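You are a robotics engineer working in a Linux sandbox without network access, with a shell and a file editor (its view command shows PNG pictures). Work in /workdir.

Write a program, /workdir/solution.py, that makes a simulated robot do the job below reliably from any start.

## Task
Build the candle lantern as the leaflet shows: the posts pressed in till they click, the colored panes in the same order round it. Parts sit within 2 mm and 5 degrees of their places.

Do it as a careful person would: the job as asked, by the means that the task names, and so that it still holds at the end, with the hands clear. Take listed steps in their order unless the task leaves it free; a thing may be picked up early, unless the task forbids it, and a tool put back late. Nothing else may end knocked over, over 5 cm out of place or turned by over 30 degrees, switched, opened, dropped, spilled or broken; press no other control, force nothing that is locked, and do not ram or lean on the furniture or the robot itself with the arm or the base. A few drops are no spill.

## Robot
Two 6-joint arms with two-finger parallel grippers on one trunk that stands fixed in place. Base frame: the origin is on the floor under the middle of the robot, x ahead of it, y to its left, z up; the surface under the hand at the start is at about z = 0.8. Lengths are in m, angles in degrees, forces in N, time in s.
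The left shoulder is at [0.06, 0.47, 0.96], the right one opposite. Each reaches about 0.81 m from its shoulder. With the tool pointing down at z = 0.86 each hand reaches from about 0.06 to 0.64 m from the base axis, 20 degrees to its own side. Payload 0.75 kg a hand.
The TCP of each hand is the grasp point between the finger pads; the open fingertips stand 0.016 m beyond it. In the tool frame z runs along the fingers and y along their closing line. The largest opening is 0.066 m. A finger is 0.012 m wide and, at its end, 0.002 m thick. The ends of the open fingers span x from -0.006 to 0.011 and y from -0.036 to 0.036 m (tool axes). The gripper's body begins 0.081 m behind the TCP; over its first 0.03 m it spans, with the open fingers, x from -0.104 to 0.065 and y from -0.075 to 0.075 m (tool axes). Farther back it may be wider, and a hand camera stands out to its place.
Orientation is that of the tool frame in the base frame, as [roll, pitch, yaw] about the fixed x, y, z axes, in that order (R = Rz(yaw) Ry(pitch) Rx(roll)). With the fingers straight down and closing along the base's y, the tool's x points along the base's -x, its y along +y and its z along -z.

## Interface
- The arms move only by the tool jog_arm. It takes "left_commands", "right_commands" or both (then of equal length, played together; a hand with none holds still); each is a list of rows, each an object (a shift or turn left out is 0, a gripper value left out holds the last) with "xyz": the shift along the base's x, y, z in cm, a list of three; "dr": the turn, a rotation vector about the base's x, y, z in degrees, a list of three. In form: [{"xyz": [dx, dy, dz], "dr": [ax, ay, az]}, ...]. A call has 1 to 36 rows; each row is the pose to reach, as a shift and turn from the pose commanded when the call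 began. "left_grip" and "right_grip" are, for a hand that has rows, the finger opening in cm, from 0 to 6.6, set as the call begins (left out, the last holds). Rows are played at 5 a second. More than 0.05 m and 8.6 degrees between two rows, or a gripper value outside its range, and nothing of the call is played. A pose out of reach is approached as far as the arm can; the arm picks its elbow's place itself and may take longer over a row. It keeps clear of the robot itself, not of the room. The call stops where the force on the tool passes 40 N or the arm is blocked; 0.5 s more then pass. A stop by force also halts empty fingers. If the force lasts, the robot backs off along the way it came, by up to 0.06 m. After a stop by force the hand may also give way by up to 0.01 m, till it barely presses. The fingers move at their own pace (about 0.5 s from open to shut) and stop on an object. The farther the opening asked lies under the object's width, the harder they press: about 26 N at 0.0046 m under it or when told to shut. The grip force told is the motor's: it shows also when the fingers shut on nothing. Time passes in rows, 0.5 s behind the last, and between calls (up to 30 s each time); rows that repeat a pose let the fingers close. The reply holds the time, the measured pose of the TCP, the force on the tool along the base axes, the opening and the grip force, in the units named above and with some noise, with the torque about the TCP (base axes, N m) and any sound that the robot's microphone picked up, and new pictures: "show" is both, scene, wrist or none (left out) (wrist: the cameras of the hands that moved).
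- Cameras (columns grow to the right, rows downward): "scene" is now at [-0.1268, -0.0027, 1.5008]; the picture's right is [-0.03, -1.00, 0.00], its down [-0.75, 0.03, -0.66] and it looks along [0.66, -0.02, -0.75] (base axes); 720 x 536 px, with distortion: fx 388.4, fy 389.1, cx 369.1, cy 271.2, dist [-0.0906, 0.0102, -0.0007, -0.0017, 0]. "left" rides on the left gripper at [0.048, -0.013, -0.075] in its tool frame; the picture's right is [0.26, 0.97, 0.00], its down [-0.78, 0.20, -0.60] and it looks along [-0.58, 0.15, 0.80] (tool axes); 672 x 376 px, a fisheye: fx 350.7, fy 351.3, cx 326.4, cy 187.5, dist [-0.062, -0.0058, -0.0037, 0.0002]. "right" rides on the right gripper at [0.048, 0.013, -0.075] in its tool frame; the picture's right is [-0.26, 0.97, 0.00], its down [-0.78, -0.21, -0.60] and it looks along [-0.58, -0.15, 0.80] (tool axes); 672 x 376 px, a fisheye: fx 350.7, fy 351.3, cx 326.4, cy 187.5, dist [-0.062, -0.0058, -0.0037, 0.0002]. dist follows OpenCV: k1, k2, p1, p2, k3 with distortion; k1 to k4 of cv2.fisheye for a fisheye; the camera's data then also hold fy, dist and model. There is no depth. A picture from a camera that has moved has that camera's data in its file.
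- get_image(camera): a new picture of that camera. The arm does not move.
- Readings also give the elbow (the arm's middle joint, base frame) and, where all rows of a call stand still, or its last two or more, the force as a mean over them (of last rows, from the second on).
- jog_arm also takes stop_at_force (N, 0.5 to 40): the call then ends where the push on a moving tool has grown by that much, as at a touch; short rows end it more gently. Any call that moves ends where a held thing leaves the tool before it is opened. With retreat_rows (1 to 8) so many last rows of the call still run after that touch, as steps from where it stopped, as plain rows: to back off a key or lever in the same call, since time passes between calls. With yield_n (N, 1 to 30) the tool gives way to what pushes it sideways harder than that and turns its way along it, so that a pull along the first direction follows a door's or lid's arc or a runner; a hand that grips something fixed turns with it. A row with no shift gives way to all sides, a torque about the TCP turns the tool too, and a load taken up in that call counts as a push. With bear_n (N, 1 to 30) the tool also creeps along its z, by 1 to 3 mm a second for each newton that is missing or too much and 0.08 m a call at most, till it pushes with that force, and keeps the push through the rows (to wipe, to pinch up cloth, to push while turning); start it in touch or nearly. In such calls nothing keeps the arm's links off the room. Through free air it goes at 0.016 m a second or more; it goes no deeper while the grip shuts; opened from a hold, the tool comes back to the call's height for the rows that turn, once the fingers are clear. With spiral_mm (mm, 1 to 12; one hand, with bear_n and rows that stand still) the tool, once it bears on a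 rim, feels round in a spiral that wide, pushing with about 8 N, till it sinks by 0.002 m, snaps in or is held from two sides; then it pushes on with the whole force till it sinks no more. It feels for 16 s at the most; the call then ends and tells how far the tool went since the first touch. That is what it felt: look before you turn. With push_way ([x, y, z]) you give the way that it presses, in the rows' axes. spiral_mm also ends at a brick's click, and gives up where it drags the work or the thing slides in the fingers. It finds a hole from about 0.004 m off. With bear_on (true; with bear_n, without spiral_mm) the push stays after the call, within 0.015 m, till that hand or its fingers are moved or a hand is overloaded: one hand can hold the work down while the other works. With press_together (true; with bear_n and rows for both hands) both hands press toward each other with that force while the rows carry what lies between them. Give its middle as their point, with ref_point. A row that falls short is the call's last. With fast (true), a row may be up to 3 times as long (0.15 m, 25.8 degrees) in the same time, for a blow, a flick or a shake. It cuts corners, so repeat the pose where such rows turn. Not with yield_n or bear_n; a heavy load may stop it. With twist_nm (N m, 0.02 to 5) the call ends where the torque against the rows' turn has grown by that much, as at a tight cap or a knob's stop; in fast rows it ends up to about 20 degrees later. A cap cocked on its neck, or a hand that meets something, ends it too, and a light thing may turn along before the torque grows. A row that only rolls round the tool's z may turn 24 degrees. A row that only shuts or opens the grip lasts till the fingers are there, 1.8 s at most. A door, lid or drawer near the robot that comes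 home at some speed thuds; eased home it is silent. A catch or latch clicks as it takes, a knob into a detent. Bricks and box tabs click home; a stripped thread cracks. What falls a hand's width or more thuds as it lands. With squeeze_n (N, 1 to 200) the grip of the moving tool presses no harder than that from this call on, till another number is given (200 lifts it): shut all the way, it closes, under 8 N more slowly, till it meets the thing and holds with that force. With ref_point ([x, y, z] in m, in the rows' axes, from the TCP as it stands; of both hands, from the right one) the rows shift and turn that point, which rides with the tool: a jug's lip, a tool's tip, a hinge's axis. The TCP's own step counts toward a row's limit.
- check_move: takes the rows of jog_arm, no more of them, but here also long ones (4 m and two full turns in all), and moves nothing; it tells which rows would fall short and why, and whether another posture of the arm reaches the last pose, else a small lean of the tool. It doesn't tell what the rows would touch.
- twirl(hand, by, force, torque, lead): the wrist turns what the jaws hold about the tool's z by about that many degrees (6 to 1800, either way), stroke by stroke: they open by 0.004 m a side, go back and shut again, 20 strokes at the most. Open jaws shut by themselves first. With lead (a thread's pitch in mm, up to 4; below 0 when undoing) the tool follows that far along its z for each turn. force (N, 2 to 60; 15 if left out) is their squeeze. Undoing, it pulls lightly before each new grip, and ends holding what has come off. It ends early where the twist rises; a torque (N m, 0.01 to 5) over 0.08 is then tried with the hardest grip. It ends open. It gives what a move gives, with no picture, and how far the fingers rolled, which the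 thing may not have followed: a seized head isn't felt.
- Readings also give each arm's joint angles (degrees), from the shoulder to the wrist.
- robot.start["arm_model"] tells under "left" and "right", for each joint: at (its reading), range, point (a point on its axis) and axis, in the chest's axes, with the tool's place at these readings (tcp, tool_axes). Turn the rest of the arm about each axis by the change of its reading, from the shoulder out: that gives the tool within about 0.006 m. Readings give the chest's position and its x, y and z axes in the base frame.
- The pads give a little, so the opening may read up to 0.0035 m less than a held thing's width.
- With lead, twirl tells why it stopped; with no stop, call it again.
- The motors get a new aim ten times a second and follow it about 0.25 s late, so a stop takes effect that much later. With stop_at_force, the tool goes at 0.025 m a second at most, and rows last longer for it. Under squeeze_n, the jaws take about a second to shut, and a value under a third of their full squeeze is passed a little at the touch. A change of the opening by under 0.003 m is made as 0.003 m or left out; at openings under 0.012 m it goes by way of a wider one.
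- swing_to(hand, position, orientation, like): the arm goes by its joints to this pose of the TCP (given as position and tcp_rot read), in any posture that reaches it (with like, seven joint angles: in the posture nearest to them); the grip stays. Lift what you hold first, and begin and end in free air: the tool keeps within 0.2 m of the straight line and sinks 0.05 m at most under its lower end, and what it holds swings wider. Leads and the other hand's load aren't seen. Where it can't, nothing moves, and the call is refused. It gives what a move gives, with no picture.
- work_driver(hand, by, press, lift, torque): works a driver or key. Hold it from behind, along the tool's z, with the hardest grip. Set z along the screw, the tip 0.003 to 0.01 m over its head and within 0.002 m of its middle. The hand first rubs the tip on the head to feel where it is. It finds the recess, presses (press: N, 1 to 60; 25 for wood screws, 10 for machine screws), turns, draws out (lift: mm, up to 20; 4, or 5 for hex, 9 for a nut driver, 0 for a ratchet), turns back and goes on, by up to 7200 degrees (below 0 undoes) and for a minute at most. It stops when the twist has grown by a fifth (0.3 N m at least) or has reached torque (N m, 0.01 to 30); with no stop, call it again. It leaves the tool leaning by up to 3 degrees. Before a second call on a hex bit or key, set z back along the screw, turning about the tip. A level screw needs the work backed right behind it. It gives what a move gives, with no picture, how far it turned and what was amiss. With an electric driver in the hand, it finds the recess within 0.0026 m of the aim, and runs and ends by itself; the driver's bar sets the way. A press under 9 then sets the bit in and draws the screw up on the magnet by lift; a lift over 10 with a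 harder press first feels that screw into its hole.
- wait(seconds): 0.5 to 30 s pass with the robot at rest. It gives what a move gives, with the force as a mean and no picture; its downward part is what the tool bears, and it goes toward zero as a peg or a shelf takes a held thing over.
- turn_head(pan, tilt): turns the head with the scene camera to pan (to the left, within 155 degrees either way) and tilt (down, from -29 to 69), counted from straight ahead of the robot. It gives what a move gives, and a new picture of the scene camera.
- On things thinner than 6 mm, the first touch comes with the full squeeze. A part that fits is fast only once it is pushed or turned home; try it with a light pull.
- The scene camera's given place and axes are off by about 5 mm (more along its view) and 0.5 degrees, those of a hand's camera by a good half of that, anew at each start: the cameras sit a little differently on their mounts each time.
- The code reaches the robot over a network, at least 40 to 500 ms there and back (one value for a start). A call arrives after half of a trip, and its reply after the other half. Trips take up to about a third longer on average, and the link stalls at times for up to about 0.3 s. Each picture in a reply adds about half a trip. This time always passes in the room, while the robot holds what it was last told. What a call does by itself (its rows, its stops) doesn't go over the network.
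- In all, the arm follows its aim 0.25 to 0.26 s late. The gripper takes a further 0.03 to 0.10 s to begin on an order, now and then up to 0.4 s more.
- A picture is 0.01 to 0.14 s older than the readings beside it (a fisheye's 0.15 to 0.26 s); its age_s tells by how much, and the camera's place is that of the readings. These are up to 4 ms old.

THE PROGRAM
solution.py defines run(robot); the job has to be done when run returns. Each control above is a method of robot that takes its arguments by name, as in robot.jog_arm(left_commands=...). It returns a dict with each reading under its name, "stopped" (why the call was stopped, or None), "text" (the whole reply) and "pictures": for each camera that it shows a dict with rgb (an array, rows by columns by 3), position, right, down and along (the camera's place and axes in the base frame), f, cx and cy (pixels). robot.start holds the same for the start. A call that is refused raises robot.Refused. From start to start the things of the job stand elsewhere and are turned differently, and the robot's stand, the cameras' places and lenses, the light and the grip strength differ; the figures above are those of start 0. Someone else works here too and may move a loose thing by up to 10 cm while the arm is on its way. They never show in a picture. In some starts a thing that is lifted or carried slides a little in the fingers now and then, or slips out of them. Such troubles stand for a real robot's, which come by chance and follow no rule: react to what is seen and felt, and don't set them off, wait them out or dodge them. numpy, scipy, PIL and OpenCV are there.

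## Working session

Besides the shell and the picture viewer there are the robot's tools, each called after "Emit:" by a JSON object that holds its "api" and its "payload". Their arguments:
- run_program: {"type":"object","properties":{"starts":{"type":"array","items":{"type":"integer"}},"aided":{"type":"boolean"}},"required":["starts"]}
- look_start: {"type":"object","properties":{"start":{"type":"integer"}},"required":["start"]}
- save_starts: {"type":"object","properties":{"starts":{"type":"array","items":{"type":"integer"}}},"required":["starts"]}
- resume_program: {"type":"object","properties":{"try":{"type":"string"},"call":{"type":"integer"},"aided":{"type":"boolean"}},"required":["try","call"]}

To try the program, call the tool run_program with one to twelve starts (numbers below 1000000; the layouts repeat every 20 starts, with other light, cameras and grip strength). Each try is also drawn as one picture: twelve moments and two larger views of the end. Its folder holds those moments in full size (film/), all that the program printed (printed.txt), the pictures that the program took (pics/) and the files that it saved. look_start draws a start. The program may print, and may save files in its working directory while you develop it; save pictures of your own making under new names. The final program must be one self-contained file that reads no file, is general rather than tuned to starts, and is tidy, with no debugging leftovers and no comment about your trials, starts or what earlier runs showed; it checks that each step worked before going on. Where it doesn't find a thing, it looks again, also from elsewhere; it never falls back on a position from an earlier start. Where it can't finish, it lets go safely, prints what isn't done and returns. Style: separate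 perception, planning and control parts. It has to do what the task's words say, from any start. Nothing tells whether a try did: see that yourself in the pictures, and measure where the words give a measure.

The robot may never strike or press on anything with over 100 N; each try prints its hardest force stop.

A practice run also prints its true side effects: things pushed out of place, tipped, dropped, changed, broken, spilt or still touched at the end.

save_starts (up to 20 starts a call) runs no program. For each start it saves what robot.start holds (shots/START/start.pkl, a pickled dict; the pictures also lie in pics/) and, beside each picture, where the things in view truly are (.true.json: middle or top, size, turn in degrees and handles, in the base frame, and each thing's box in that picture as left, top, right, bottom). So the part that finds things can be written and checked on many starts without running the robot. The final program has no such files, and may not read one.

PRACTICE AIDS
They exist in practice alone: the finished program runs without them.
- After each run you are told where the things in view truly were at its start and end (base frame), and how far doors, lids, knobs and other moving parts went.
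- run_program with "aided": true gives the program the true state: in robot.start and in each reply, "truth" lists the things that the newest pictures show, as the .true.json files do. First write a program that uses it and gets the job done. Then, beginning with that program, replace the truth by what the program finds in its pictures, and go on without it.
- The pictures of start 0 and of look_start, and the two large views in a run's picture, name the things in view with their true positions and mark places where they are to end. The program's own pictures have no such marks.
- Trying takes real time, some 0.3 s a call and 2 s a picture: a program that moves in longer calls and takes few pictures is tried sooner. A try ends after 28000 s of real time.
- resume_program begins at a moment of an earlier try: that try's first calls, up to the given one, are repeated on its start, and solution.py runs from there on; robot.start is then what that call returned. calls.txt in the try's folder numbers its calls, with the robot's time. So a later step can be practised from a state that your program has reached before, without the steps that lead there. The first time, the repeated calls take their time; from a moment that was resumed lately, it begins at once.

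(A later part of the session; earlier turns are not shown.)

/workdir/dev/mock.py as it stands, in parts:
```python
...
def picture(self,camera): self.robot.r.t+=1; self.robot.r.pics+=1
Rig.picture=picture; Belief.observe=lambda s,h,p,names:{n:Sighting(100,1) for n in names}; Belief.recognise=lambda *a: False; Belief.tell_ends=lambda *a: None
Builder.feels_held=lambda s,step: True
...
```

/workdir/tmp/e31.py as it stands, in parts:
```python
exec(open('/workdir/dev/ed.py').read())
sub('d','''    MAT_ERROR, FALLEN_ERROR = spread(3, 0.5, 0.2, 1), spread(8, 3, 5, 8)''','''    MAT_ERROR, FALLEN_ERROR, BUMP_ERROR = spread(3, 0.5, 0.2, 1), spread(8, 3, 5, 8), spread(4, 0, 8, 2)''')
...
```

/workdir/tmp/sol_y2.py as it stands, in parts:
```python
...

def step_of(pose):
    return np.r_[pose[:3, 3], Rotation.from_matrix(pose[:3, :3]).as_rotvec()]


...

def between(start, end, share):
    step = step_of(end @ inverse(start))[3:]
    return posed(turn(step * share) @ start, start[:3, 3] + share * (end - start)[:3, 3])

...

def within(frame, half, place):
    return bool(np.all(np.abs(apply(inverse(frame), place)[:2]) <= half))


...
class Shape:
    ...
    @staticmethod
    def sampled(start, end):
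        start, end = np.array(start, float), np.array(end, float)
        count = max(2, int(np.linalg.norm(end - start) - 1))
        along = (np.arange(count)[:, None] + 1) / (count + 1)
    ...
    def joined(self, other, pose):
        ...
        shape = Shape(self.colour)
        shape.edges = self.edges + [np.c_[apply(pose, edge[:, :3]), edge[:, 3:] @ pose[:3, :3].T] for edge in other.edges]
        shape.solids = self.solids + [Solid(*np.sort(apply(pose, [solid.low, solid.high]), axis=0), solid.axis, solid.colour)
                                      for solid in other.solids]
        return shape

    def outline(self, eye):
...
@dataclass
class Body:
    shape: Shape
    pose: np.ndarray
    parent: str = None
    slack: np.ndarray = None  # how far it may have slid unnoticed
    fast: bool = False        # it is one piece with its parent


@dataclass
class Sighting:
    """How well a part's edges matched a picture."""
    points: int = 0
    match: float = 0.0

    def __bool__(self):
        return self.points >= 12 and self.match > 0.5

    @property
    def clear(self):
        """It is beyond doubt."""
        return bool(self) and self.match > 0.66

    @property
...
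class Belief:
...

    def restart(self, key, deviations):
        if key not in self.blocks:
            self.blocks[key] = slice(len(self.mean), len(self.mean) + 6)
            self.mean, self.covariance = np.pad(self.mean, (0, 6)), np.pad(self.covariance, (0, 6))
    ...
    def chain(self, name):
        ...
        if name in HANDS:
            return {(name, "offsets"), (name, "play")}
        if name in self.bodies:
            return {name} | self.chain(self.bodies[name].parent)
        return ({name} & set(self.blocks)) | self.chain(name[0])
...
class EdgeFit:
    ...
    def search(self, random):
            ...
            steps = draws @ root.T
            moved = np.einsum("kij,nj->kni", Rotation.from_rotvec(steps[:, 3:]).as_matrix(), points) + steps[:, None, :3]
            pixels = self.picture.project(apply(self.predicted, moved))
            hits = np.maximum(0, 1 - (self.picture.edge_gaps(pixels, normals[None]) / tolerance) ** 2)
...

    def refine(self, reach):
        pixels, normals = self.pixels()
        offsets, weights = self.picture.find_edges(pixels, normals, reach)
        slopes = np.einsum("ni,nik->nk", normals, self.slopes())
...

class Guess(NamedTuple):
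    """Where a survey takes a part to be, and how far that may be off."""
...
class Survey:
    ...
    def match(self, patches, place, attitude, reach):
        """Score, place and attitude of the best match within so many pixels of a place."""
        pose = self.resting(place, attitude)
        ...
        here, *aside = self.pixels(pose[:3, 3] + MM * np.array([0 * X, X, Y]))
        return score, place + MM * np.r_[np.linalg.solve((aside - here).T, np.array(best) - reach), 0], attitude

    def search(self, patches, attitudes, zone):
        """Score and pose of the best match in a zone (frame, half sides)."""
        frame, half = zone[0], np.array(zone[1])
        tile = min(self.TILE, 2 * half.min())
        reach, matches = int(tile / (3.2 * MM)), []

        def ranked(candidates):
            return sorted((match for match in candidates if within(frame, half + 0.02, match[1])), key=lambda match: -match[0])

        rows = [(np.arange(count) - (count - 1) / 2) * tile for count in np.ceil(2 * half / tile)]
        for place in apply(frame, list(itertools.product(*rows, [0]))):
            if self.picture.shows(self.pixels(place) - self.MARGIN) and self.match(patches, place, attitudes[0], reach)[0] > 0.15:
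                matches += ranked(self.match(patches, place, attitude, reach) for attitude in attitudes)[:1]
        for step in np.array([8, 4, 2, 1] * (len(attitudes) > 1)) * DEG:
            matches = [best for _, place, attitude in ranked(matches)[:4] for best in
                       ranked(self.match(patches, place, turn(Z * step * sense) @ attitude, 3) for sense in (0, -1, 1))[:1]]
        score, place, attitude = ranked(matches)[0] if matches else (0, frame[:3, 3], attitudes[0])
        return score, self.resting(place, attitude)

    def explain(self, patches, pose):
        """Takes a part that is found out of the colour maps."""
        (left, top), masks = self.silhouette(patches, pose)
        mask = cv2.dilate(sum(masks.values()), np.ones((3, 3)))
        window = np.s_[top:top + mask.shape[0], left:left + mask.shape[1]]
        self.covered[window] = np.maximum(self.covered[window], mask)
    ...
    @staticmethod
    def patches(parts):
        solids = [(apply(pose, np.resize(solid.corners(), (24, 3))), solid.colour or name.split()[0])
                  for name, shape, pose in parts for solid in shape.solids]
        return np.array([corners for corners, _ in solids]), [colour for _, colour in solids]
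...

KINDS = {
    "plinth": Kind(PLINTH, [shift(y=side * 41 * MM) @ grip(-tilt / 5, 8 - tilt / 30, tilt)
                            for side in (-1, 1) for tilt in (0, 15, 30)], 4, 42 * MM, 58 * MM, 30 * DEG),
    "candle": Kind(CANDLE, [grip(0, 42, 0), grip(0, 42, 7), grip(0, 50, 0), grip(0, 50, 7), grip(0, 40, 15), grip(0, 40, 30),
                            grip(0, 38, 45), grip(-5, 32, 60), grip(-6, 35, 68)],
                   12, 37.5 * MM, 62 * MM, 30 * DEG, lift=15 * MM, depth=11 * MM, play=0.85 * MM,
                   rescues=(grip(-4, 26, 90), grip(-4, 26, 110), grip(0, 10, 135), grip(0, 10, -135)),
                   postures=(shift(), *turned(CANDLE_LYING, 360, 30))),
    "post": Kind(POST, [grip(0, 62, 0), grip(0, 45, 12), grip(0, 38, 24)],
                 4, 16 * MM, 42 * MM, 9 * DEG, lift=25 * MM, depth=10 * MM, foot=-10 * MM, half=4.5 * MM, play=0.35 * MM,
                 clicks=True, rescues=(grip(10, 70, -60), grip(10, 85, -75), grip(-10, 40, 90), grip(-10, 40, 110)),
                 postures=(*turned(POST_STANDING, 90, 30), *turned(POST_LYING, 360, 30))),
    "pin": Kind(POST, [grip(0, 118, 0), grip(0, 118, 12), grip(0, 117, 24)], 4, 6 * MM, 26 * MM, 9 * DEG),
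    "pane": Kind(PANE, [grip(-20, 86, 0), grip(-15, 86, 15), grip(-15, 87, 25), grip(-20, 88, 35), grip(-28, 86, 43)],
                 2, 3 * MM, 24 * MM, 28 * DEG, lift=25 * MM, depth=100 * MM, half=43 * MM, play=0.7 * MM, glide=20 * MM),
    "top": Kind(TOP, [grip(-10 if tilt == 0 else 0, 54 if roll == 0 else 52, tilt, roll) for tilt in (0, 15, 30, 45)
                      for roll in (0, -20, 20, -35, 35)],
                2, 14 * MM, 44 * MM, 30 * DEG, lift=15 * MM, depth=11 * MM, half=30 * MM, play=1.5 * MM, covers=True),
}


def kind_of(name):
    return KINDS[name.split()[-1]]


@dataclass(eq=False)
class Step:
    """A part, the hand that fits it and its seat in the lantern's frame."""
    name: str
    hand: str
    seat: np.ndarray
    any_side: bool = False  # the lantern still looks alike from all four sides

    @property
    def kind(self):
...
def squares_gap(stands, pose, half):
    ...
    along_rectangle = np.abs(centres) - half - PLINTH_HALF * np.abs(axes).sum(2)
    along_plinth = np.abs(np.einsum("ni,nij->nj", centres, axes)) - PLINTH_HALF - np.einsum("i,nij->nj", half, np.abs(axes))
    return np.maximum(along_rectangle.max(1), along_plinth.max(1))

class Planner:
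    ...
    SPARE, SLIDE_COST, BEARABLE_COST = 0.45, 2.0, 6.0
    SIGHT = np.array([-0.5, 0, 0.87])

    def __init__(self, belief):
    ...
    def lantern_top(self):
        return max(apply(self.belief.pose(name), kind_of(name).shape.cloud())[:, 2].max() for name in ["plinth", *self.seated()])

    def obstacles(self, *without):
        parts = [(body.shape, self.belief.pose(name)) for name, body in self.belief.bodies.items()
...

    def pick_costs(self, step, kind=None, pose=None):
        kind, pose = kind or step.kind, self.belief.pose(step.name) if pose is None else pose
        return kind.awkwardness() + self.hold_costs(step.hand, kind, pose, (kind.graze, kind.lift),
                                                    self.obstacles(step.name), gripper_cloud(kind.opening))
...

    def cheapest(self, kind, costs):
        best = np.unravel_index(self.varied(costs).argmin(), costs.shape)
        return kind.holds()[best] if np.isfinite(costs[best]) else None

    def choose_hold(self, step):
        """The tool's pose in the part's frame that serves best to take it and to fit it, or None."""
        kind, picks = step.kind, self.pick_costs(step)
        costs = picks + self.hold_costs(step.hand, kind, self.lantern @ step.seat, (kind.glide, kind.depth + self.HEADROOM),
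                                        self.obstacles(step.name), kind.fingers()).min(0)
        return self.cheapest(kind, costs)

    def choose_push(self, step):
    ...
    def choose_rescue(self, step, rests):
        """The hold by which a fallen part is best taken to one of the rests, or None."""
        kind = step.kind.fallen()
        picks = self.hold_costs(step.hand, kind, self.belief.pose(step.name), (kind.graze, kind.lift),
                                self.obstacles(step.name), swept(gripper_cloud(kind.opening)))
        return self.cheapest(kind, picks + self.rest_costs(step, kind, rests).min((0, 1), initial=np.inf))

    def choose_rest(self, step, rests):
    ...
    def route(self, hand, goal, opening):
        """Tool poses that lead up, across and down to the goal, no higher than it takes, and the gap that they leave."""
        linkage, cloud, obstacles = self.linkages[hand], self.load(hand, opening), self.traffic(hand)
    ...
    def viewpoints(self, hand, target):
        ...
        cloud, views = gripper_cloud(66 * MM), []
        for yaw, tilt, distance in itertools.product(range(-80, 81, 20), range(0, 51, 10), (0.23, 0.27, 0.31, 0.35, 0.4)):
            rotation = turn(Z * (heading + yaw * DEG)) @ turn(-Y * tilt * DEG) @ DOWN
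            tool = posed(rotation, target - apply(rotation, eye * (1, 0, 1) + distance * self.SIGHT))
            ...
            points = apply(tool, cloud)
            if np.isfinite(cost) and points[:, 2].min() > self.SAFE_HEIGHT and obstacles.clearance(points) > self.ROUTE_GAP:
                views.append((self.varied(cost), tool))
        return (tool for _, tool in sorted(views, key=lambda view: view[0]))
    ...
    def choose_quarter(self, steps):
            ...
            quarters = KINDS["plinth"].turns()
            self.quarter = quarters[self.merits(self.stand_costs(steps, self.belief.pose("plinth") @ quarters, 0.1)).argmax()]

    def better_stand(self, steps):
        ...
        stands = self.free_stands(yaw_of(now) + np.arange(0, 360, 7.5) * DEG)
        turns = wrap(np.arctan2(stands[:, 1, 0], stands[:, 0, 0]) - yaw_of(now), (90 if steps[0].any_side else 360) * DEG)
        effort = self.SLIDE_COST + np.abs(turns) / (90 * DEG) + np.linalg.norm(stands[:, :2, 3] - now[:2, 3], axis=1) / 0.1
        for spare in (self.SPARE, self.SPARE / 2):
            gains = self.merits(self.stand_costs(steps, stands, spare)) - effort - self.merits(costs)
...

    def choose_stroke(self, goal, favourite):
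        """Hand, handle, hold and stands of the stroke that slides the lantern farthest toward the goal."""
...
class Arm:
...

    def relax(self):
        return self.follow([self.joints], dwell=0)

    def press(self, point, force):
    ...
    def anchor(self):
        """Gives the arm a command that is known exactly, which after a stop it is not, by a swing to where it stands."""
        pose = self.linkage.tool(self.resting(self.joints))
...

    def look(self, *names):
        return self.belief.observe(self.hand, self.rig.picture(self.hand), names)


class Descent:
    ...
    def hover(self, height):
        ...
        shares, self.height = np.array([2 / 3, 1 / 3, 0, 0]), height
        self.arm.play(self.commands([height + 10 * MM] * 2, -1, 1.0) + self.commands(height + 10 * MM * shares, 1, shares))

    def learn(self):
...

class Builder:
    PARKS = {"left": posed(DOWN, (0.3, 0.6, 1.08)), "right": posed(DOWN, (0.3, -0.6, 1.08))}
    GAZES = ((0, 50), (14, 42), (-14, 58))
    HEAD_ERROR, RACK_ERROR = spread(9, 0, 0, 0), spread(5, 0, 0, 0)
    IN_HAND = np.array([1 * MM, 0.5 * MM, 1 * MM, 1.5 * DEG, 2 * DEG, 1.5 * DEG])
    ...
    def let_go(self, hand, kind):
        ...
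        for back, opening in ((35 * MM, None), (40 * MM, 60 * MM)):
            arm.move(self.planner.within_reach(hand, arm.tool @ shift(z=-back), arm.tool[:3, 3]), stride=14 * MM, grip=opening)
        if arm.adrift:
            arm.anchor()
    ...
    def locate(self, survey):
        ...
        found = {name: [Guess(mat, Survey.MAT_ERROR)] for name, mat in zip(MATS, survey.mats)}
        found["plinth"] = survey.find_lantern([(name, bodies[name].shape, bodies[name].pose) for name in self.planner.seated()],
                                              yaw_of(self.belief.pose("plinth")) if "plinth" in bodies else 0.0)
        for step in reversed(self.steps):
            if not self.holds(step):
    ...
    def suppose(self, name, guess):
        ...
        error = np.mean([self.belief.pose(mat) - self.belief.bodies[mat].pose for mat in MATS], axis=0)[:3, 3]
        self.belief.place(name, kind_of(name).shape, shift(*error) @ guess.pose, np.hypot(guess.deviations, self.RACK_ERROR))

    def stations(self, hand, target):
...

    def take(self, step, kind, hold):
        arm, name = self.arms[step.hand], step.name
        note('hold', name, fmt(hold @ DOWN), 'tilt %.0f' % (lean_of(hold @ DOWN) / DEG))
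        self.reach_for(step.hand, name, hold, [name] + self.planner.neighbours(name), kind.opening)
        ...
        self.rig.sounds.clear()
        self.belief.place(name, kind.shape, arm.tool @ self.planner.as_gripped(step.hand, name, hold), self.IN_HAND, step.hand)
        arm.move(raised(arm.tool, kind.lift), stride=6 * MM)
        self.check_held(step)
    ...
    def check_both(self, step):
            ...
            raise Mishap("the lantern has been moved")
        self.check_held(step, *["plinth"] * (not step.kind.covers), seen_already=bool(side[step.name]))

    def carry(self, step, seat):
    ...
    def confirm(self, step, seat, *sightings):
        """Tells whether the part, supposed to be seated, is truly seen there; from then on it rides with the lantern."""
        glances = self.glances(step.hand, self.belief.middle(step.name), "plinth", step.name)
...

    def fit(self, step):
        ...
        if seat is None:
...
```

```bash
cd /workdir && export OMP_NUM_THREADS=1 OPENBLAS_NUM_THREADS=1 && cp tmp/sol_y2.py solution.py && for n in 7 12; do python3 dev/mock.py $n; cp tmp/mock/out.txt tmp/before_$n.txt; done; cp final_v029.py solution.py
cat > tmp/e1.py <<'EOF'
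exec(open('/workdir/dev/ed.py').read())
# geometry
sub('a', '''        shape.edges = self.edges + [np.c_[apply(pose, edge[:, :3]), edge[:, 3:] @ pose[:3, :3].T] for edge in other.edges]
        shape.solids = self.solids + [Solid(*np.sort(apply(pose, [solid.low, solid.high]), axis=0), solid.axis, solid.colour)
                                      for solid in other.solids]
''', '''        shape.edges = self.edges + [np.c_[apply(pose, edge[:, :3]), edge[:, 3:] @ pose[:3, :3].T]
                                    for edge in other.edges]
        shape.solids = self.solids + [Solid(*np.sort(apply(pose, [low, high]), axis=0), axis, colour)
                                      for low, high, axis, colour in other.solids]
''')
sub('a', '''def between(start, end, share):
''', '''def between(start, end, share):
    """The pose at this share of the way from one pose to another."""
''')
sub('a', '''def within(frame, half, place):
''', '''def within(frame, half, place):
    """Whether a place lies over the rectangle with these half sides about a frame."""
''')
sub('a', '''def step_of(pose):
''', '''def step_of(pose):
    """The six-vector of a pose."""
''')
sub('a', '''    def sampled(start, end):
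''', '''    def sampled(start, end):
        """Points along a line, each with the line's direction."""
''')
# belief
sub('c', '''            moved = np.einsum("kij,nj->kni", Rotation.from_rotvec(steps[:, 3:]).as_matrix(), points) + steps[:, None, :3]
''', '''            rotations = Rotation.from_rotvec(steps[:, 3:]).as_matrix()
            moved = np.einsum("kij,nj->kni", rotations, points) + steps[:, None, :3]
''')
sub('c', '''class Body:
''', '''class Body:
    """A thing in the belief, with its pose in its parent's frame as it was first taken to be."""
''')
sub('c', '''    def restart(self, key, deviations):
''', '''    def restart(self, key, deviations):
        """Forgets what is known about a block of six values in the state."""
''')
sub('c', '''    def refine(self, reach):
''', '''    def refine(self, reach):
        """Pulls the part's edges onto the picture's within so many pixels, by robust least squares."""
''')
# survey
cut('d', '    def search(self, patches, attitudes, zone):', '    def explain(', '''    def search(self, patches, attitudes, zone):
        """Score and pose of the best match in a zone (frame, half sides): tile by tile, then by ever finer turns."""
        frame, half = zone[0], np.array(zone[1])
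        tile = min(self.TILE, 2 * half.min())
        reach, matches = int(tile / (3.2 * MM)), []

        def best(candidates, count):
            inside = [match for match in candidates if within(frame, half + 0.02, match.place)]
            return sorted(inside, key=lambda match: -match.score)[:count]

        def nearby(match, step):
            return [self.match(patches, match.place, turn(Z * step * sense) @ match.attitude, 3) for sense in (0, -1, 1)]

        rows = [(np.arange(count) - (count - 1) / 2) * tile for count in np.ceil(2 * half / tile)]
        for place in apply(frame, list(itertools.product(*rows, [0]))):
            if (self.picture.shows(self.pixels(place) - self.MARGIN)
                    and self.match(patches, place, attitudes[0], reach).score > 0.15):
                matches += best([self.match(patches, place, attitude, reach) for attitude in attitudes], 1)
        for step in (8, 4, 2, 1) if len(attitudes) > 1 else ():
            matches = [finer for match in best(matches, 4) for finer in best(nearby(match, step * DEG), 1)]
        score, place, attitude = next(iter(best(matches, 1)), Match(0, frame[:3, 3], attitudes[0]))
        return score, self.resting(place, attitude)

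''')
sub('d', '''        """Score, place and attitude of the best match within so many pixels of a place."""''', '''        """The best match within so many pixels of a place."""''')
sub('d', '''        return score, place + MM * np.r_[np.linalg.solve((aside - here).T, np.array(best) - reach), 0], attitude
''', '''        offset = np.linalg.solve((aside - here).T, np.array(best) - reach)
        return Match(score, place + MM * np.r_[offset, 0], attitude)
''')
sub('d', '''class Guess(NamedTuple):''', '''class Match(NamedTuple):
    """How well a part's silhouette, at a place and in an attitude, covers its colours in a picture."""
    score: float
    place: np.ndarray
    attitude: np.ndarray


class Guess(NamedTuple):''')
sub('d', '''        return {
            "plinth": [(0.4, turned(level(0, 0, 18 * MM, heading - 37.5 * DEG), 90, 15), bench, spread(3, 0.5, 0.2, 2))],
''', '''        plinth = level(0, 0, PLINTH_TOP - TABLE, heading - 37.5 * DEG)
        return {
            "plinth": [(0.4, turned(plinth, 90, 15), bench, spread(3, 0.5, 0.2, 2))],
''')
sub('d', '''    def patches(parts):
''', '''    def patches(parts):
        """The corners and the colours of the solids of parts (name, shape, pose)."""
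''')
# planning
cut('g', 'KINDS = {', 'def kind_of', '''KINDS = {
    "plinth": Kind(
        PLINTH, [shift(y=side * 41 * MM) @ grip(-tilt / 5, 8 - tilt / 30, tilt)
                 for side in (-1, 1) for tilt in (0, 15, 30)],
        symmetry=4, width=42 * MM, opening=58 * MM, easy_tilt=30 * DEG),
    "candle": Kind(
        CANDLE, [grip(0, 42, 0), grip(0, 42, 7), grip(0, 50, 0), grip(0, 50, 7), grip(0, 40, 15), grip(0, 40, 30),
                 grip(0, 38, 45), grip(-5, 32, 60), grip(-6, 35, 68)],
        symmetry=12, width=37.5 * MM, opening=62 * MM, easy_tilt=30 * DEG,
        lift=15 * MM, depth=11 * MM, play=0.85 * MM,
        rescues=(grip(-4, 26, 90), grip(-4, 26, 110), grip(0, 10, 135), grip(0, 10, -135)),
        postures=(shift(), *turned(CANDLE_LYING, 360, 30))),
    "post": Kind(
        POST, [grip(0, 62, 0), grip(0, 45, 12), grip(0, 38, 24)],
        symmetry=4, width=16 * MM, opening=42 * MM, easy_tilt=9 * DEG,
        lift=25 * MM, depth=10 * MM, foot=-10 * MM, half=4.5 * MM, play=0.35 * MM, clicks=True,
        rescues=(grip(10, 70, -60), grip(10, 85, -75), grip(-10, 40, 90), grip(-10, 40, 110)),
        postures=(*turned(POST_STANDING, 90, 30), *turned(POST_LYING, 360, 30))),
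    "pin": Kind(
        POST, [grip(0, 118, 0), grip(0, 118, 12), grip(0, 117, 24)],
        symmetry=4, width=6 * MM, opening=26 * MM, easy_tilt=9 * DEG),
    "pane": Kind(
        PANE, [grip(-20, 86, 0), grip(-15, 86, 15), grip(-15, 87, 25), grip(-20, 88, 35), grip(-28, 86, 43)],
        symmetry=2, width=3 * MM, opening=24 * MM, easy_tilt=28 * DEG,
        lift=25 * MM, depth=100 * MM, half=43 * MM, play=0.7 * MM, glide=20 * MM),
    "top": Kind(
        TOP, [grip(-10 if tilt == 0 else 0, 54 if roll == 0 else 52, tilt, roll)
              for tilt in (0, 15, 30, 45) for roll in (0, -20, 20, -35, 35)],
        symmetry=2, width=14 * MM, opening=44 * MM, easy_tilt=30 * DEG,
        lift=15 * MM, depth=11 * MM, half=30 * MM, play=1.5 * MM, covers=True),
}


''')
sub('g', '''    along_plinth = np.abs(np.einsum("ni,nij->nj", centres, axes)) - PLINTH_HALF - np.einsum("i,nij->nj", half, np.abs(axes))
''', '''    along_plinth = np.abs(np.einsum("ni,nij->nj", centres, axes)) - PLINTH_HALF - half @ np.abs(axes)
''')
sub('g', '''        return max(apply(self.belief.pose(name), kind_of(name).shape.cloud())[:, 2].max() for name in ["plinth", *self.seated()])
''', '''        return max(apply(self.belief.pose(name), kind_of(name).shape.cloud())[:, 2].max()
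                   for name in ["plinth", *self.seated()])
''')
sub('g', '''        kind, picks = step.kind, self.pick_costs(step)
        costs = picks + self.hold_costs(step.hand, kind, self.lantern @ step.seat, (kind.glide, kind.depth + self.HEADROOM),
                                        self.obstacles(step.name), kind.fingers()).min(0)
        return self.cheapest(kind, costs)
''', '''        kind = step.kind
        fits = self.hold_costs(step.hand, kind, self.lantern @ step.seat, (kind.glide, kind.depth + self.HEADROOM),
                               self.obstacles(step.name), kind.fingers())
        return self.cheapest(kind, self.pick_costs(step) + fits.min(0))
''')
sub('g', '''"""Tool poses that lead up, across and down to the goal, no higher than it takes, and the gap that they leave."""''',
    '''"""Tool poses that lead up, across and down to the goal, no higher than it takes, and the gap they leave."""''')
sub('g', '''        for yaw, tilt, distance in itertools.product(range(-80, 81, 20), range(0, 51, 10), (0.23, 0.27, 0.31, 0.35, 0.4)):
''', '''        for yaw, tilt, distance in itertools.product(range(-80, 81, 20), range(0, 51, 10), self.VIEW_DISTANCES):
''')
sub('g', '''    SIGHT = np.array([-0.5, 0, 0.87])
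''', '''    SIGHT, VIEW_DISTANCES = np.array([-0.5, 0, 0.87]), (0.23, 0.27, 0.31, 0.35, 0.4)
''')
sub('g', '''            if np.isfinite(cost) and points[:, 2].min() > self.SAFE_HEIGHT and obstacles.clearance(points) > self.ROUTE_GAP:
''', '''            if (np.isfinite(cost) and points[:, 2].min() > self.SAFE_HEIGHT
                    and obstacles.clearance(points) > self.ROUTE_GAP):
''')
sub('g', '''            self.quarter = quarters[self.merits(self.stand_costs(steps, self.belief.pose("plinth") @ quarters, 0.1)).argmax()]
''', '''            costs = self.stand_costs(steps, self.belief.pose("plinth") @ quarters, 0.1)
            self.quarter = quarters[self.merits(costs).argmax()]
''')
sub('g', '''        turns = wrap(np.arctan2(stands[:, 1, 0], stands[:, 0, 0]) - yaw_of(now), (90 if steps[0].any_side else 360) * DEG)
        effort = self.SLIDE_COST + np.abs(turns) / (90 * DEG) + np.linalg.norm(stands[:, :2, 3] - now[:2, 3], axis=1) / 0.1
''', '''        period = (90 if steps[0].any_side else 360) * DEG
        turns = wrap(np.arctan2(stands[:, 1, 0], stands[:, 0, 0]) - yaw_of(now), period)
        distances = np.linalg.norm(stands[:, :2, 3] - now[:2, 3], axis=1)
        effort = self.SLIDE_COST + np.abs(turns) / (90 * DEG) + distances / 0.1
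''')
sub('g', '''    def pick_costs(self, step, kind=None, pose=None):
''', '''    def pick_costs(self, step, kind=None, pose=None):
        """By turn and grip: the cost of taking a part, by default where it is believed to be."""
''')
sub('g', '''    def cheapest(self, kind, costs):
''', '''    def cheapest(self, kind, costs):
        """The hold with the least cost, or None if none is possible."""
''')
cut('g', '    def choose_stroke(', None, '''    def strokes(self, hand, name, path):
        """Cost, hold, stands and tool poses of each way to slide the lantern by a part along some of a path."""
        kind = kind_of(name)
        holds, awkwardness = kind.holds().reshape(-1, 4, 4), np.tile(kind.awkwardness(), kind.symmetry)
        tools = (path @ inverse(self.lantern) @ self.belief.pose(name))[:, None] @ holds
        strain = self.linkages[hand].strain(tools, 0.15)
        for index, count in enumerate(np.cumprod(np.isfinite(strain), axis=0).sum(0)):
            if count > 1:
                shortfall = 12 * (1 - count / len(path)) + 4 * (count < len(path))
                cost = strain[:count, index].max() + awkwardness[index] + kind.slide_cost + shortfall
                yield cost, holds[index], path[:count], tools[:count, index]

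    def choose_stroke(self, goal, favourite):
        """Hand, handle, hold and stands of the stroke that slides the lantern farthest toward the goal."""
        seated, free = self.seated(), [hand for hand in HANDS if not self.belief.children(hand)]
        turning = wrap(yaw_of(goal) - yaw_of(self.lantern))
        paths = [self.slide_path(goal, turning)]
        if abs(turning) > 150 * DEG:
            paths.append(self.slide_path(goal, turning - np.sign(turning) * 2 * np.pi))
        strokes = [(cost + 2 * (hand != favourite), hand, name, *stroke)
                   for path, hand, name in itertools.product(paths, free, seated or ["plinth"])
                   for cost, *stroke in self.strokes(hand, name, path)]
        loose = self.obstacles("plinth", *seated)
        for _, hand, name, hold, stands, tools in sorted(strokes, key=lambda stroke: stroke[0]):
            cloud = gripper_cloud(kind_of(name).opening)
            if (np.isfinite(self.obstacles(name).crowding(tools[0], cloud))
                    and all(np.isfinite(loose.crowding(tool, cloud)) for tool in tools)):
                return hand, name, hold, stands
        return None
''')
cut('g', '    shape: Shape\n    grips: list', '    @property\n    def loose', '''    shape: Shape
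    grips: list                # tool poses in the part's frame, the best first
    symmetry: int              # turns about its z axis that leave it alike
    width: float               # between the pads
    opening: float             # of the fingers on their way to it
    easy_tilt: float           # of the tool, up to which the part and its place stay well in view
    lift: float = 0.0          # that frees it from its rack
    depth: float = 0.0         # from the rim of its place down to its seat
    foot: float = 0.0          # height of the face that goes in first
    half: float = 0.0          # half the length of that face
    play: float = 0.0          # to each side, in its place
    glide: float = 0.0         # how far it may slide down by itself where the fingers cannot follow
    covers: bool = False       # it hides the lantern from the camera of the hand that holds it
    clicks: bool = False       # it has to be pressed home
    slide_cost: float = 0.0    # of using it as a handle to slide the lantern
    rescues: tuple = ()        # grips that serve only to pick it up when it has fallen over
    postures: tuple = ()       # in which it can rest on a level surface
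    graze: float = 0.0         # how deep the margin round the gripper may reach into that surface
    least_gap: float = 1 * MM  # between the gripper and other things

''')
sub('g', "lift=15 * MM, depth=11 * MM, play=0.85 * MM,\n", "lift=15 * MM, depth=11 * MM, play=0.85 * MM, slide_cost=8,\n")
sub('g', "play=0.7 * MM, glide=20 * MM),", "play=0.7 * MM, glide=20 * MM, slide_cost=4),")
# control
sub('m', '''"""Gives the arm a command that is known exactly, which after a stop it is not, by a swing to where it stands."""''',
    '''"""Makes the arm's command exactly known, which after a stop it is not, by a swing to where it stands."""''')
sub('m', '''        self.arm.play(self.commands([height + 10 * MM] * 2, -1, 1.0) + self.commands(height + 10 * MM * shares, 1, shares))
''', '''        up, down = self.commands([height + 10 * MM] * 2, -1, 1.0), self.commands(height + 10 * MM * shares, 1, shares)
        self.arm.play(up + down)
''')
sub('m', '''    def relax(self):
''', '''    def relax(self):
        """Stops pushing, and stays."""
''')
sub('m', '''    def look(self, *names):
''', '''    def look(self, *names):
        """Takes a picture with the hand's camera and tells, by name, how well the parts are seen in it."""
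''')
# job
sub('p', '''            arm.move(self.planner.within_reach(hand, arm.tool @ shift(z=-back), arm.tool[:3, 3]), stride=14 * MM, grip=opening)
''', '''            drawn_back = self.planner.within_reach(hand, arm.tool @ shift(z=-back), arm.tool[:3, 3])
            arm.move(drawn_back, stride=14 * MM, grip=opening)
''')
sub('p', '''        found["plinth"] = survey.find_lantern([(name, bodies[name].shape, bodies[name].pose) for name in self.planner.seated()],
                                              yaw_of(self.belief.pose("plinth")) if "plinth" in bodies else 0.0)
''', '''        fixed = [(name, bodies[name].shape, bodies[name].pose) for name in self.planner.seated()]
        found["plinth"] = survey.find_lantern(fixed, yaw_of(self.belief.pose("plinth")) if "plinth" in bodies else 0.0)
''')
sub('p', '''        self.belief.place(name, kind_of(name).shape, shift(*error) @ guess.pose, np.hypot(guess.deviations, self.RACK_ERROR))
''', '''        deviations = np.hypot(guess.deviations, self.RACK_ERROR)
        self.belief.place(name, kind_of(name).shape, shift(*error) @ guess.pose, deviations)
''')
sub('p', '''        self.belief.place(name, kind.shape, arm.tool @ self.planner.as_gripped(step.hand, name, hold), self.IN_HAND, step.hand)
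''', '''        gripped = arm.tool @ self.planner.as_gripped(step.hand, name, hold)
        self.belief.place(name, kind.shape, gripped, self.IN_HAND, step.hand)
''')
sub('p', '''"""Tells whether the part, supposed to be seated, is truly seen there; from then on it rides with the lantern."""''',
    '''"""Tells whether the part, supposed to be seated, is truly seen there; if so, it rides with the lantern."""''')
sub('p', '''        self.reach_for(hand, name, hold, ["plinth"] + [name] * (name not in self.belief.pieces("plinth")), kind_of(name).opening)
''', '''        company = ["plinth"] if name in self.belief.pieces("plinth") else ["plinth", name]
        self.reach_for(hand, name, hold, company, kind_of(name).opening)
''')
sub('p', '''        self.check_held(step, *["plinth"] * (not step.kind.covers), seen_already=bool(side[step.name]))
''', '''        others = [] if step.kind.covers else ["plinth"]
        self.check_held(step, *others, seen_already=bool(side[step.name]))
''')
sub('p', '''    def take(self, step, kind, hold):
''', '''    def take(self, step, kind, hold):
        """Grips a part, lifts it free and checks that it has come along."""
''')
sub('p', '''    def fit(self, step):
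''', '''    def fit(self, step):
        """Puts the held part into its seat, lets go and checks that it sits there."""
''')
sub('p', '''    def slide(self, goal, favourite):
''', '''    def slide(self, goal, favourite):
        """Slides the lantern to a stand, stroke by stroke, if possible with the favourite hand."""
''')
sub('p', '''    def do(self, step):
''', '''    def do(self, step):
        """One try at a step, from wherever the last one has left the part."""
''')
sub('p', '''class Builder:
''', '''class Builder:
    """Does the leaflet's steps with the rig, as the planner advises, and checks each of them."""

''')
cut('p', '    def build(self):', 'def run(robot):', '''    def clear_up(self, step):
        """Puts back what is still held and takes both hands away."""
        if self.holds(step) and self.feels_held(step):
            self.attempt("putting a part back", self.set_down, step, self.origins[step.name])
        for hand in (OTHER[step.hand], step.hand):
            self.attempt(f"taking the {hand} hand away", self.park, hand)

    @staticmethod
    def attempt(doing, action, *arguments):
        """Tells whether an action went through. A fit or a search that breaks down counts as a mishap, too."""
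        try:
            action(*arguments)
        except (Mishap, ValueError, cv2.error) as mishap:
            print(f"While {doing}: {mishap}.")
            return False
        return True

    def build(self):
        """Does the steps in their order, and leaves the hands empty and clear."""
        step, failures = self.steps[0], 0
        while self.steps and failures < self.TRIES:
            step, self.planner.blur = self.steps[0], failures
            note('=====', step.name)
            if self.attempt(f"fitting the {step.name}", self.do, step, failures > 0):
                self.steps.pop(0)
                failures = 0
            else:
                failures += 1
        self.clear_up(step)


''')
sub('p', '''    def do(self, step):
        """One try at a step, from wherever the last one has left the part."""
''', '''    def do(self, step, again):
        """One try at a step, from wherever an earlier one may have left the part."""
        if again or step.name not in self.belief.bodies:
            self.start_afresh(step)
''')
EOF
python3 tmp/e1.py && dev/mk.sh dev/y2.py && for n in 7 12; do python3 dev/mock.py $n; cmp tmp/mock/out.txt tmp/before_$n.txt && echo same; done; python3 dev/final.py tmp/final_try.py; awk 'length > 120' tmp/final_try.py; cp final_v029.py solution.py
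```

```text
END 863.9000000000394 left []
7 cpu 31 pics 182 handgap 40 limits 0 PRINT END 863.9000000000394 left []
While fitting the candle: the candle cannot be found.
While fitting the candle: the candle cannot be found.
While fitting the candle: the candle cannot be found.
While fitting the candle: the candle cannot be found.
While fitting the candle: the candle cannot be found.
END 258.0999999999952 left ['candle', 'first post', 'second post', 'third post', 'fourth post', 'pink pane', 'blue pane', 'green pane', 'yellow pane', 'top']
12 cpu 67 pics 30 handgap 40 limits 0 PRINT END 258.0999999999952 left ['candle', 'first post', 'second post', 'third post', 'fourth post', 'pink pane', 'blue pane', 'green pane', 'yellow pane', 'top']
built
END 860.3000000000372 left []
7 cpu 39 pics 188 handgap 40 limits 0 PRINT END 860.3000000000372 left []
tmp/mock/out.txt tmp/before_7.txt differ: byte 1876, line 20
While fitting the candle: the candle cannot be found.
While fitting the candle: the candle cannot be found.
While fitting the candle: the candle cannot be found.
While fitting the candle: the candle cannot be found.
While fitting the candle: the candle cannot be found.
END 258.0999999999952 left ['candle', 'first post', 'second post', 'third post', 'fourth post', 'pink pane', 'blue pane', 'green pane', 'yellow pane', 'top']
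12 cpu 70 pics 30 handgap 40 limits 0 PRINT END 258.0999999999952 left ['candle', 'first post', 'second post', 'third post', 'fourth post', 'pink pane', 'blue pane', 'green pane', 'yellow pane', 'top']
same
2252 lines; longest 121 ; over 120: 1
            return [self.match(patches, match.place, turn(Z * step * sense) @ match.attitude, 3) for sense in (0, -1, 1)]
```

```bash
cd /workdir && export OMP_NUM_THREADS=1 OPENBLAS_NUM_THREADS=1 && sed -i 's/Belief.tell_ends=lambda \*a: None/Belief.tell_ends=lambda *a: True/' dev/mock.py && dev/mk.sh dev/y2.py && python3 dev/mock.py 7 && diff tmp/mock/out.txt tmp/before_7.txt | head -12 | cut -c1-330; cp final_v029.py solution.py
```

```text
built
END 860.3000000000372 left []
7 cpu 33 pics 188 handgap 40 limits 0 PRINT END 860.3000000000372 left []
20c20
< held [-0.12  0.    0.33] mm [ 0. -0. -0.] deg
---
> held [-0.12  0.    0.33] mm [ 0. -0.  0.] deg
29c29
< [[-0.25, 0.18, -10.99], [-0.25, 0.18, -10.99]] release 0.0
---
> [[-0.25, 0.01, -10.99], [-0.25, 0.01, -10.99]] release 0.0
35c35
< held [0.11 0.   0.75] mm [-0.  -0.1  0. ] deg
---
> held [ 0.11 -0.    0.75] mm [-0.  -0.1 -0. ] deg
```

```bash
cd /workdir && python3 - <<'EOF'
exec(open('/workdir/dev/ed.py').read())
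sub('d', '''            return [self.match(patches, match.place, turn(Z * step * sense) @ match.attitude, 3) for sense in (0, -1, 1)]
''', '''            return [self.match(patches, match.place, turn(Z * yaw) @ match.attitude, 3) for yaw in (0, -step, step)]
''')
EOF
cat > dev/y5.py <<'EOF'
class Fooled(Builder):
    """the belief is put wrong by several centimetres, as if the thing had been moved"""
    done = set()
    def fool(self, tag, name, size):
        if tag in self.done: return
        self.done.add(tag)
        r = np.random.default_rng(int(self.rig.reply['time_s'] * 10))
        a = r.uniform(0, 2 * np.pi); body = self.belief.bodies[name]
        body.pose = shift(size * np.cos(a), size * np.sin(a)) @ body.pose @ turn(Z * r.uniform(-15, 15) * DEG)
        print('FOOLED', tag, name, size, round(a / DEG))
    def take(self, step, kind, hold):
        if step.name == 'top': self.fool('top', 'top', 0.03)
        super().take(step, kind, hold)
    def carry(self, step, seat):
        if step.name == 'third post': self.fool('post', 'plinth', 0.035)
        if step.name == 'green pane': self.fool('pane', 'plinth', 0.02)
        super().carry(step, seat)
def experiment(robot):
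    Fooled.done = set()
    b = Fooled(robot)
    try: b.build()
    except Exception:
        import traceback; print(traceback.format_exc())
    print('END', b.rig.reply['time_s'], 'left', [s.name for s in b.steps])
EOF
dev/mk.sh dev/y5.py
```

```text
built
```

Emit:
{"api": "run_program", "payload": {"starts": [1012,1003,1019,1010], "aided": true}}

```text
start 1012: the program ran to its end; ended at 1016 s after 442 calls; force stops 0; side effects: none; picture: runs/034_start1012/film.png
truly, at the start (base frame, m): lantern plinth middle [0.346, 0.075, 0.809], turned -56.0 degrees; votive candle middle [0.523, 0.437, 0.819], turned 98.0 degrees; blue pane middle [0.352, -0.277, 0.857], turned -93.0 degrees; pink pane middle [0.452, -0.283, 0.857], turned -93.0 degrees; yellow pane middle [0.302, -0.275, 0.857], turned -93.0 degrees; green pane middle [0.402, -0.28, 0.857], turned -93.0 degrees; lantern top middle [0.306, -0.144, 0.836], turned 79.0 degrees; grooved post middle [0.435, 0.465, 0.87], turned -91.0 degrees; grooved post middle [0.434, 0.395, 0.87], turned -91.0 degrees; grooved post middle [0.433, 0.325, 0.87], turned -91.0 degrees; grooved post middle [0.432, 0.255, 0.87], turned -91.0 degrees; self-inking stamp middle [0.55, 0.22, 0.835], turned -90.0 degrees; post board middle [0.378, 0.36, 0.81], turned -91.0 degrees; open ink pad middle [0.555, 0.11, 0.807], turned -90.0 degrees; pane board middle [0.38, -0.214, 0.81], turned -93.0 degrees; rubber stamp middle [0.55, 0.3, 0.834], turned -90.0 degrees
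truly, at the end (base frame, m): lantern plinth middle [0.347, 0.027, 0.809], turned -86.0 degrees; blue pane middle [0.343, 0.075, 0.867], turned 4.0 degrees; pink pane middle [0.299, 0.024, 0.867], turned 95.0 degrees; yellow pane middle [0.394, 0.031, 0.867], turned 94.0 degrees; green pane middle [0.351, -0.021, 0.867], turned -176.0 degrees; lantern top middle [0.347, 0.028, 0.947], turned -176.0 degrees; grooved post middle [0.303, -0.024, 0.869], turned -86.0 degrees; grooved post middle [0.295, 0.071, 0.869], turned -85.0 degrees; grooved post middle [0.398, -0.017, 0.869], turned -86.0 degrees; grooved post middle [0.391, 0.079, 0.869], turned -85.0 degrees; post board middle [0.377, 0.361, 0.81], turned -91.0 degrees; gift tag middle [0.57, 0.535, 0.8], turned -95.0 degrees; gift tag middle [0.58, 0.615, 0.8], turned -84.0 degrees; paper creaser middle [0.575, 0.468, 0.803], turned -90.0 degrees; rubber stamp middle [0.549, 0.387, 0.834], turned -89.0 degrees; card blank middle [0.57, 0.755, 0.8], turned -94.0 degrees
FOOLED post plinth 0.035 291
While fitting the third post: the plinth is not where it was.
FOOLED pane plinth 0.02 351
FOOLED top top 0.03 344
END 1015.5 left []

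start 1003: the program ran to its end; ended at 1107 s after 465 calls; force stops 0; side effects: none; picture: runs/034_start1003/film.png
truly, at the start (base frame, m): lantern plinth middle [0.369, 0.091, 0.809], turned -1.0 degrees; votive candle middle [0.38, 0.504, 0.832], turned -63.0 degrees; blue pane middle [0.35, -0.294, 0.857], turned -93.0 degrees; pink pane middle [0.449, -0.3, 0.857], turned -93.0 degrees; yellow pane middle [0.3, -0.292, 0.857], turned -93.0 degrees; green pane middle [0.4, -0.297, 0.857], turned -93.0 degrees; lantern top middle [0.336, -0.107, 0.836], turned 99.0 degrees; grooved post middle [0.429, 0.454, 0.87], turned -88.0 degrees; grooved post middle [0.432, 0.385, 0.87], turned -88.0 degrees; grooved post middle [0.435, 0.315, 0.87], turned -88.0 degrees; grooved post middle [0.437, 0.245, 0.87], turned -88.0 degrees; pane board middle [0.378, -0.231, 0.81], turned -93.0 degrees; leaflet middle [0.608, -0.19, 0.933], turned -90.0 degrees; post board middle [0.378, 0.347, 0.81], turned -88.0 degrees; open ink pad middle [0.555, 0.11, 0.807], turned -90.0 degrees; self-inking stamp middle [0.55, 0.22, 0.835], turned -90.0 degrees
truly, at the end (base frame, m): lantern plinth middle [0.346, 0.038, 0.809], turned 7.0 degrees; blue pane middle [0.298, 0.032, 0.867], turned 97.0 degrees; pink pane middle [0.352, -0.009, 0.867], turned -173.0 degrees; yellow pane middle [0.34, 0.086, 0.867], turned 8.0 degrees; green pane middle [0.393, 0.045, 0.867], turned -82.0 degrees; lantern top middle [0.346, 0.039, 0.947], turned 98.0 degrees; grooved post middle [0.304, -0.016, 0.869], turned -83.0 degrees; grooved post middle [0.292, 0.08, 0.869], turned -83.0 degrees; grooved post middle [0.399, -0.003, 0.869], turned 97.0 degrees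; grooved post middle [0.387, 0.092, 0.869], turned -83.0 degrees; post board middle [0.377, 0.347, 0.81], turned -88.0 degrees; gift tag middle [0.57, 0.535, 0.8], turned -95.0 degrees; gift tag middle [0.58, 0.615, 0.8], turned -84.0 degrees; paper creaser middle [0.574, 0.465, 0.803], turned -86.0 degrees; card blank middle [0.57, 0.755, 0.8], turned -94.0 degrees; rubber stamp middle [0.55, 0.38, 0.834], turned -90.0 degrees
FOOLED post plinth 0.035 84
FOOLED pane plinth 0.02 304
FOOLED top top 0.03 32
END 1107.2 left []

start 1019: the program ran to its end; ended at 1063 s after 425 calls; force stops 1, the hardest at 40 N; side effects: lantern blue is still touched; picture: runs/034_start1019/film.png
truly, at the start (base frame, m): lantern plinth middle [0.527, 0.084, 0.809], turned -27.0 degrees; votive candle middle [0.453, 0.225, 0.832], turned -140.0 degrees; blue pane middle [0.503, -0.279, 0.857], turned -88.0 degrees; pink pane middle [0.603, -0.275, 0.857], turned -88.0 degrees; yellow pane middle [0.453, -0.281, 0.857], turned -88.0 degrees; green pane middle [0.553, -0.277, 0.857], turned -88.0 degrees; lantern top middle [0.543, -0.09, 0.836], turned -6.0 degrees; grooved post middle [0.576, 0.475, 0.87], turned -90.0 degrees; grooved post middle [0.575, 0.405, 0.87], turned -90.0 degrees; grooved post middle [0.575, 0.335, 0.87], turned -90.0 degrees; grooved post middle [0.574, 0.265, 0.87], turned -90.0 degrees
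truly, at the end (base frame, m): lantern plinth middle [0.487, 0.053, 0.809], turned -84.0 degrees; votive candle middle [0.486, 0.053, 0.831], turned -140.0 degrees; blue pane middle [0.247, -0.6, 1.116], turned 0.0 degrees; pink pane middle [0.492, 0.006, 0.867], turned -174.0 degrees; yellow pane middle [0.453, -0.281, 0.857], turned -88.0 degrees; green pane middle [0.553, -0.277, 0.857], turned -88.0 degrees; lantern top middle [0.542, -0.09, 0.836], turned -6.0 degrees; grooved post middle [0.444, 0.0, 0.869], turned 97.0 degrees; grooved post middle [0.434, 0.095, 0.869], turned 96.0 degrees; grooved post middle [0.54, 0.01, 0.869], turned -84.0 degrees; grooved post middle [0.529, 0.106, 0.869], turned -84.0 degrees; post board middle [0.519, 0.371, 0.81], turned -91.0 degrees
truly, parts that move: calculator equals key slides from 0 (shut) to 2 (open) mm: -0 at the start, -0 to -0 on the way, -0 at the end; calculator two key slides from 0 (shut) to 2 (open) mm: -0 at the start, -0 to -0 on the way, -0 at the end; calculator zero key slides from 0 (shut) to 2 (open) mm: -0 at the start, -0 to -0 on the way, -0 at the end
FOOLED post plinth 0.035 319
While fitting the third post: the plinth is not where it was.
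While fitting the blue pane: the blue pane is not seen in the hand.
While fitting the blue pane: the blue pane is not seen in the hand.
While fitting the blue pane: the blue pane is not seen in the hand.
While fitting the blue pane: the blue pane's place is out of reach.
While fitting the blue pane: the blue pane's place is out of reach.
While putting a part back: the right arm was stopped: stopped in row 8 (right hand): the force on the tool passed its limit at 40 N (the readings are from after the stop); the commanded pose is now the measured one.
END 1063.0 left ['blue pane', 'green pane', 'yellow pane', 'top']

start 1010: the program ran to its end; ended at 1131 s after 611 calls; force stops 0; side effects: none; picture: runs/034_start1010/film.png
truly, at the start (base frame, m): lantern plinth middle [0.491, 0.028, 0.809], turned 167.0 degrees; votive candle middle [0.645, 0.41, 0.831], turned -149.0 degrees; blue pane middle [0.506, -0.367, 0.857], turned -92.0 degrees; pink pane middle [0.606, -0.371, 0.857], turned -92.0 degrees; yellow pane middle [0.456, -0.365, 0.857], turned -92.0 degrees; green pane middle [0.556, -0.369, 0.857], turned -92.0 degrees; lantern top middle [0.526, -0.169, 0.836], turned -104.0 degrees; grooved post middle [0.585, 0.415, 0.87], turned -90.0 degrees; grooved post middle [0.585, 0.345, 0.87], turned -90.0 degrees; grooved post middle [0.585, 0.275, 0.87], turned -90.0 degrees; grooved post middle [0.585, 0.205, 0.87], turned -90.0 degrees; pane board middle [0.533, -0.303, 0.81], turned -92.0 degrees; card blank middle [0.72, 0.705, 0.8], turned -94.0 degrees
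truly, at the end (base frame, m): lantern plinth middle [0.493, -0.027, 0.809], turned 85.0 degrees; blue pane middle [0.488, -0.075, 0.867], turned -6.0 degrees; pink pane middle [0.541, -0.031, 0.867], turned -95.0 degrees; yellow pane middle [0.446, -0.022, 0.867], turned -96.0 degrees; green pane middle [0.498, 0.02, 0.867], turned -6.0 degrees; lantern top middle [0.493, -0.027, 0.947], turned 174.0 degrees; grooved post middle [0.441, -0.071, 0.869], turned 175.0 degrees; grooved post middle [0.45, 0.025, 0.869], turned -5.0 degrees; grooved post middle [0.537, -0.08, 0.869], turned 175.0 degrees; grooved post middle [0.546, 0.016, 0.869], turned -96.0 degrees
truly, parts that move: calculator two key slides from 0 (shut) to 2 (open) mm: -0 at the start, -0 to -0 on the way, -0 at the end
FOOLED post plinth 0.035 79
FOOLED pane plinth 0.02 315
FOOLED top top 0.03 349
END 1131.2 left []
```

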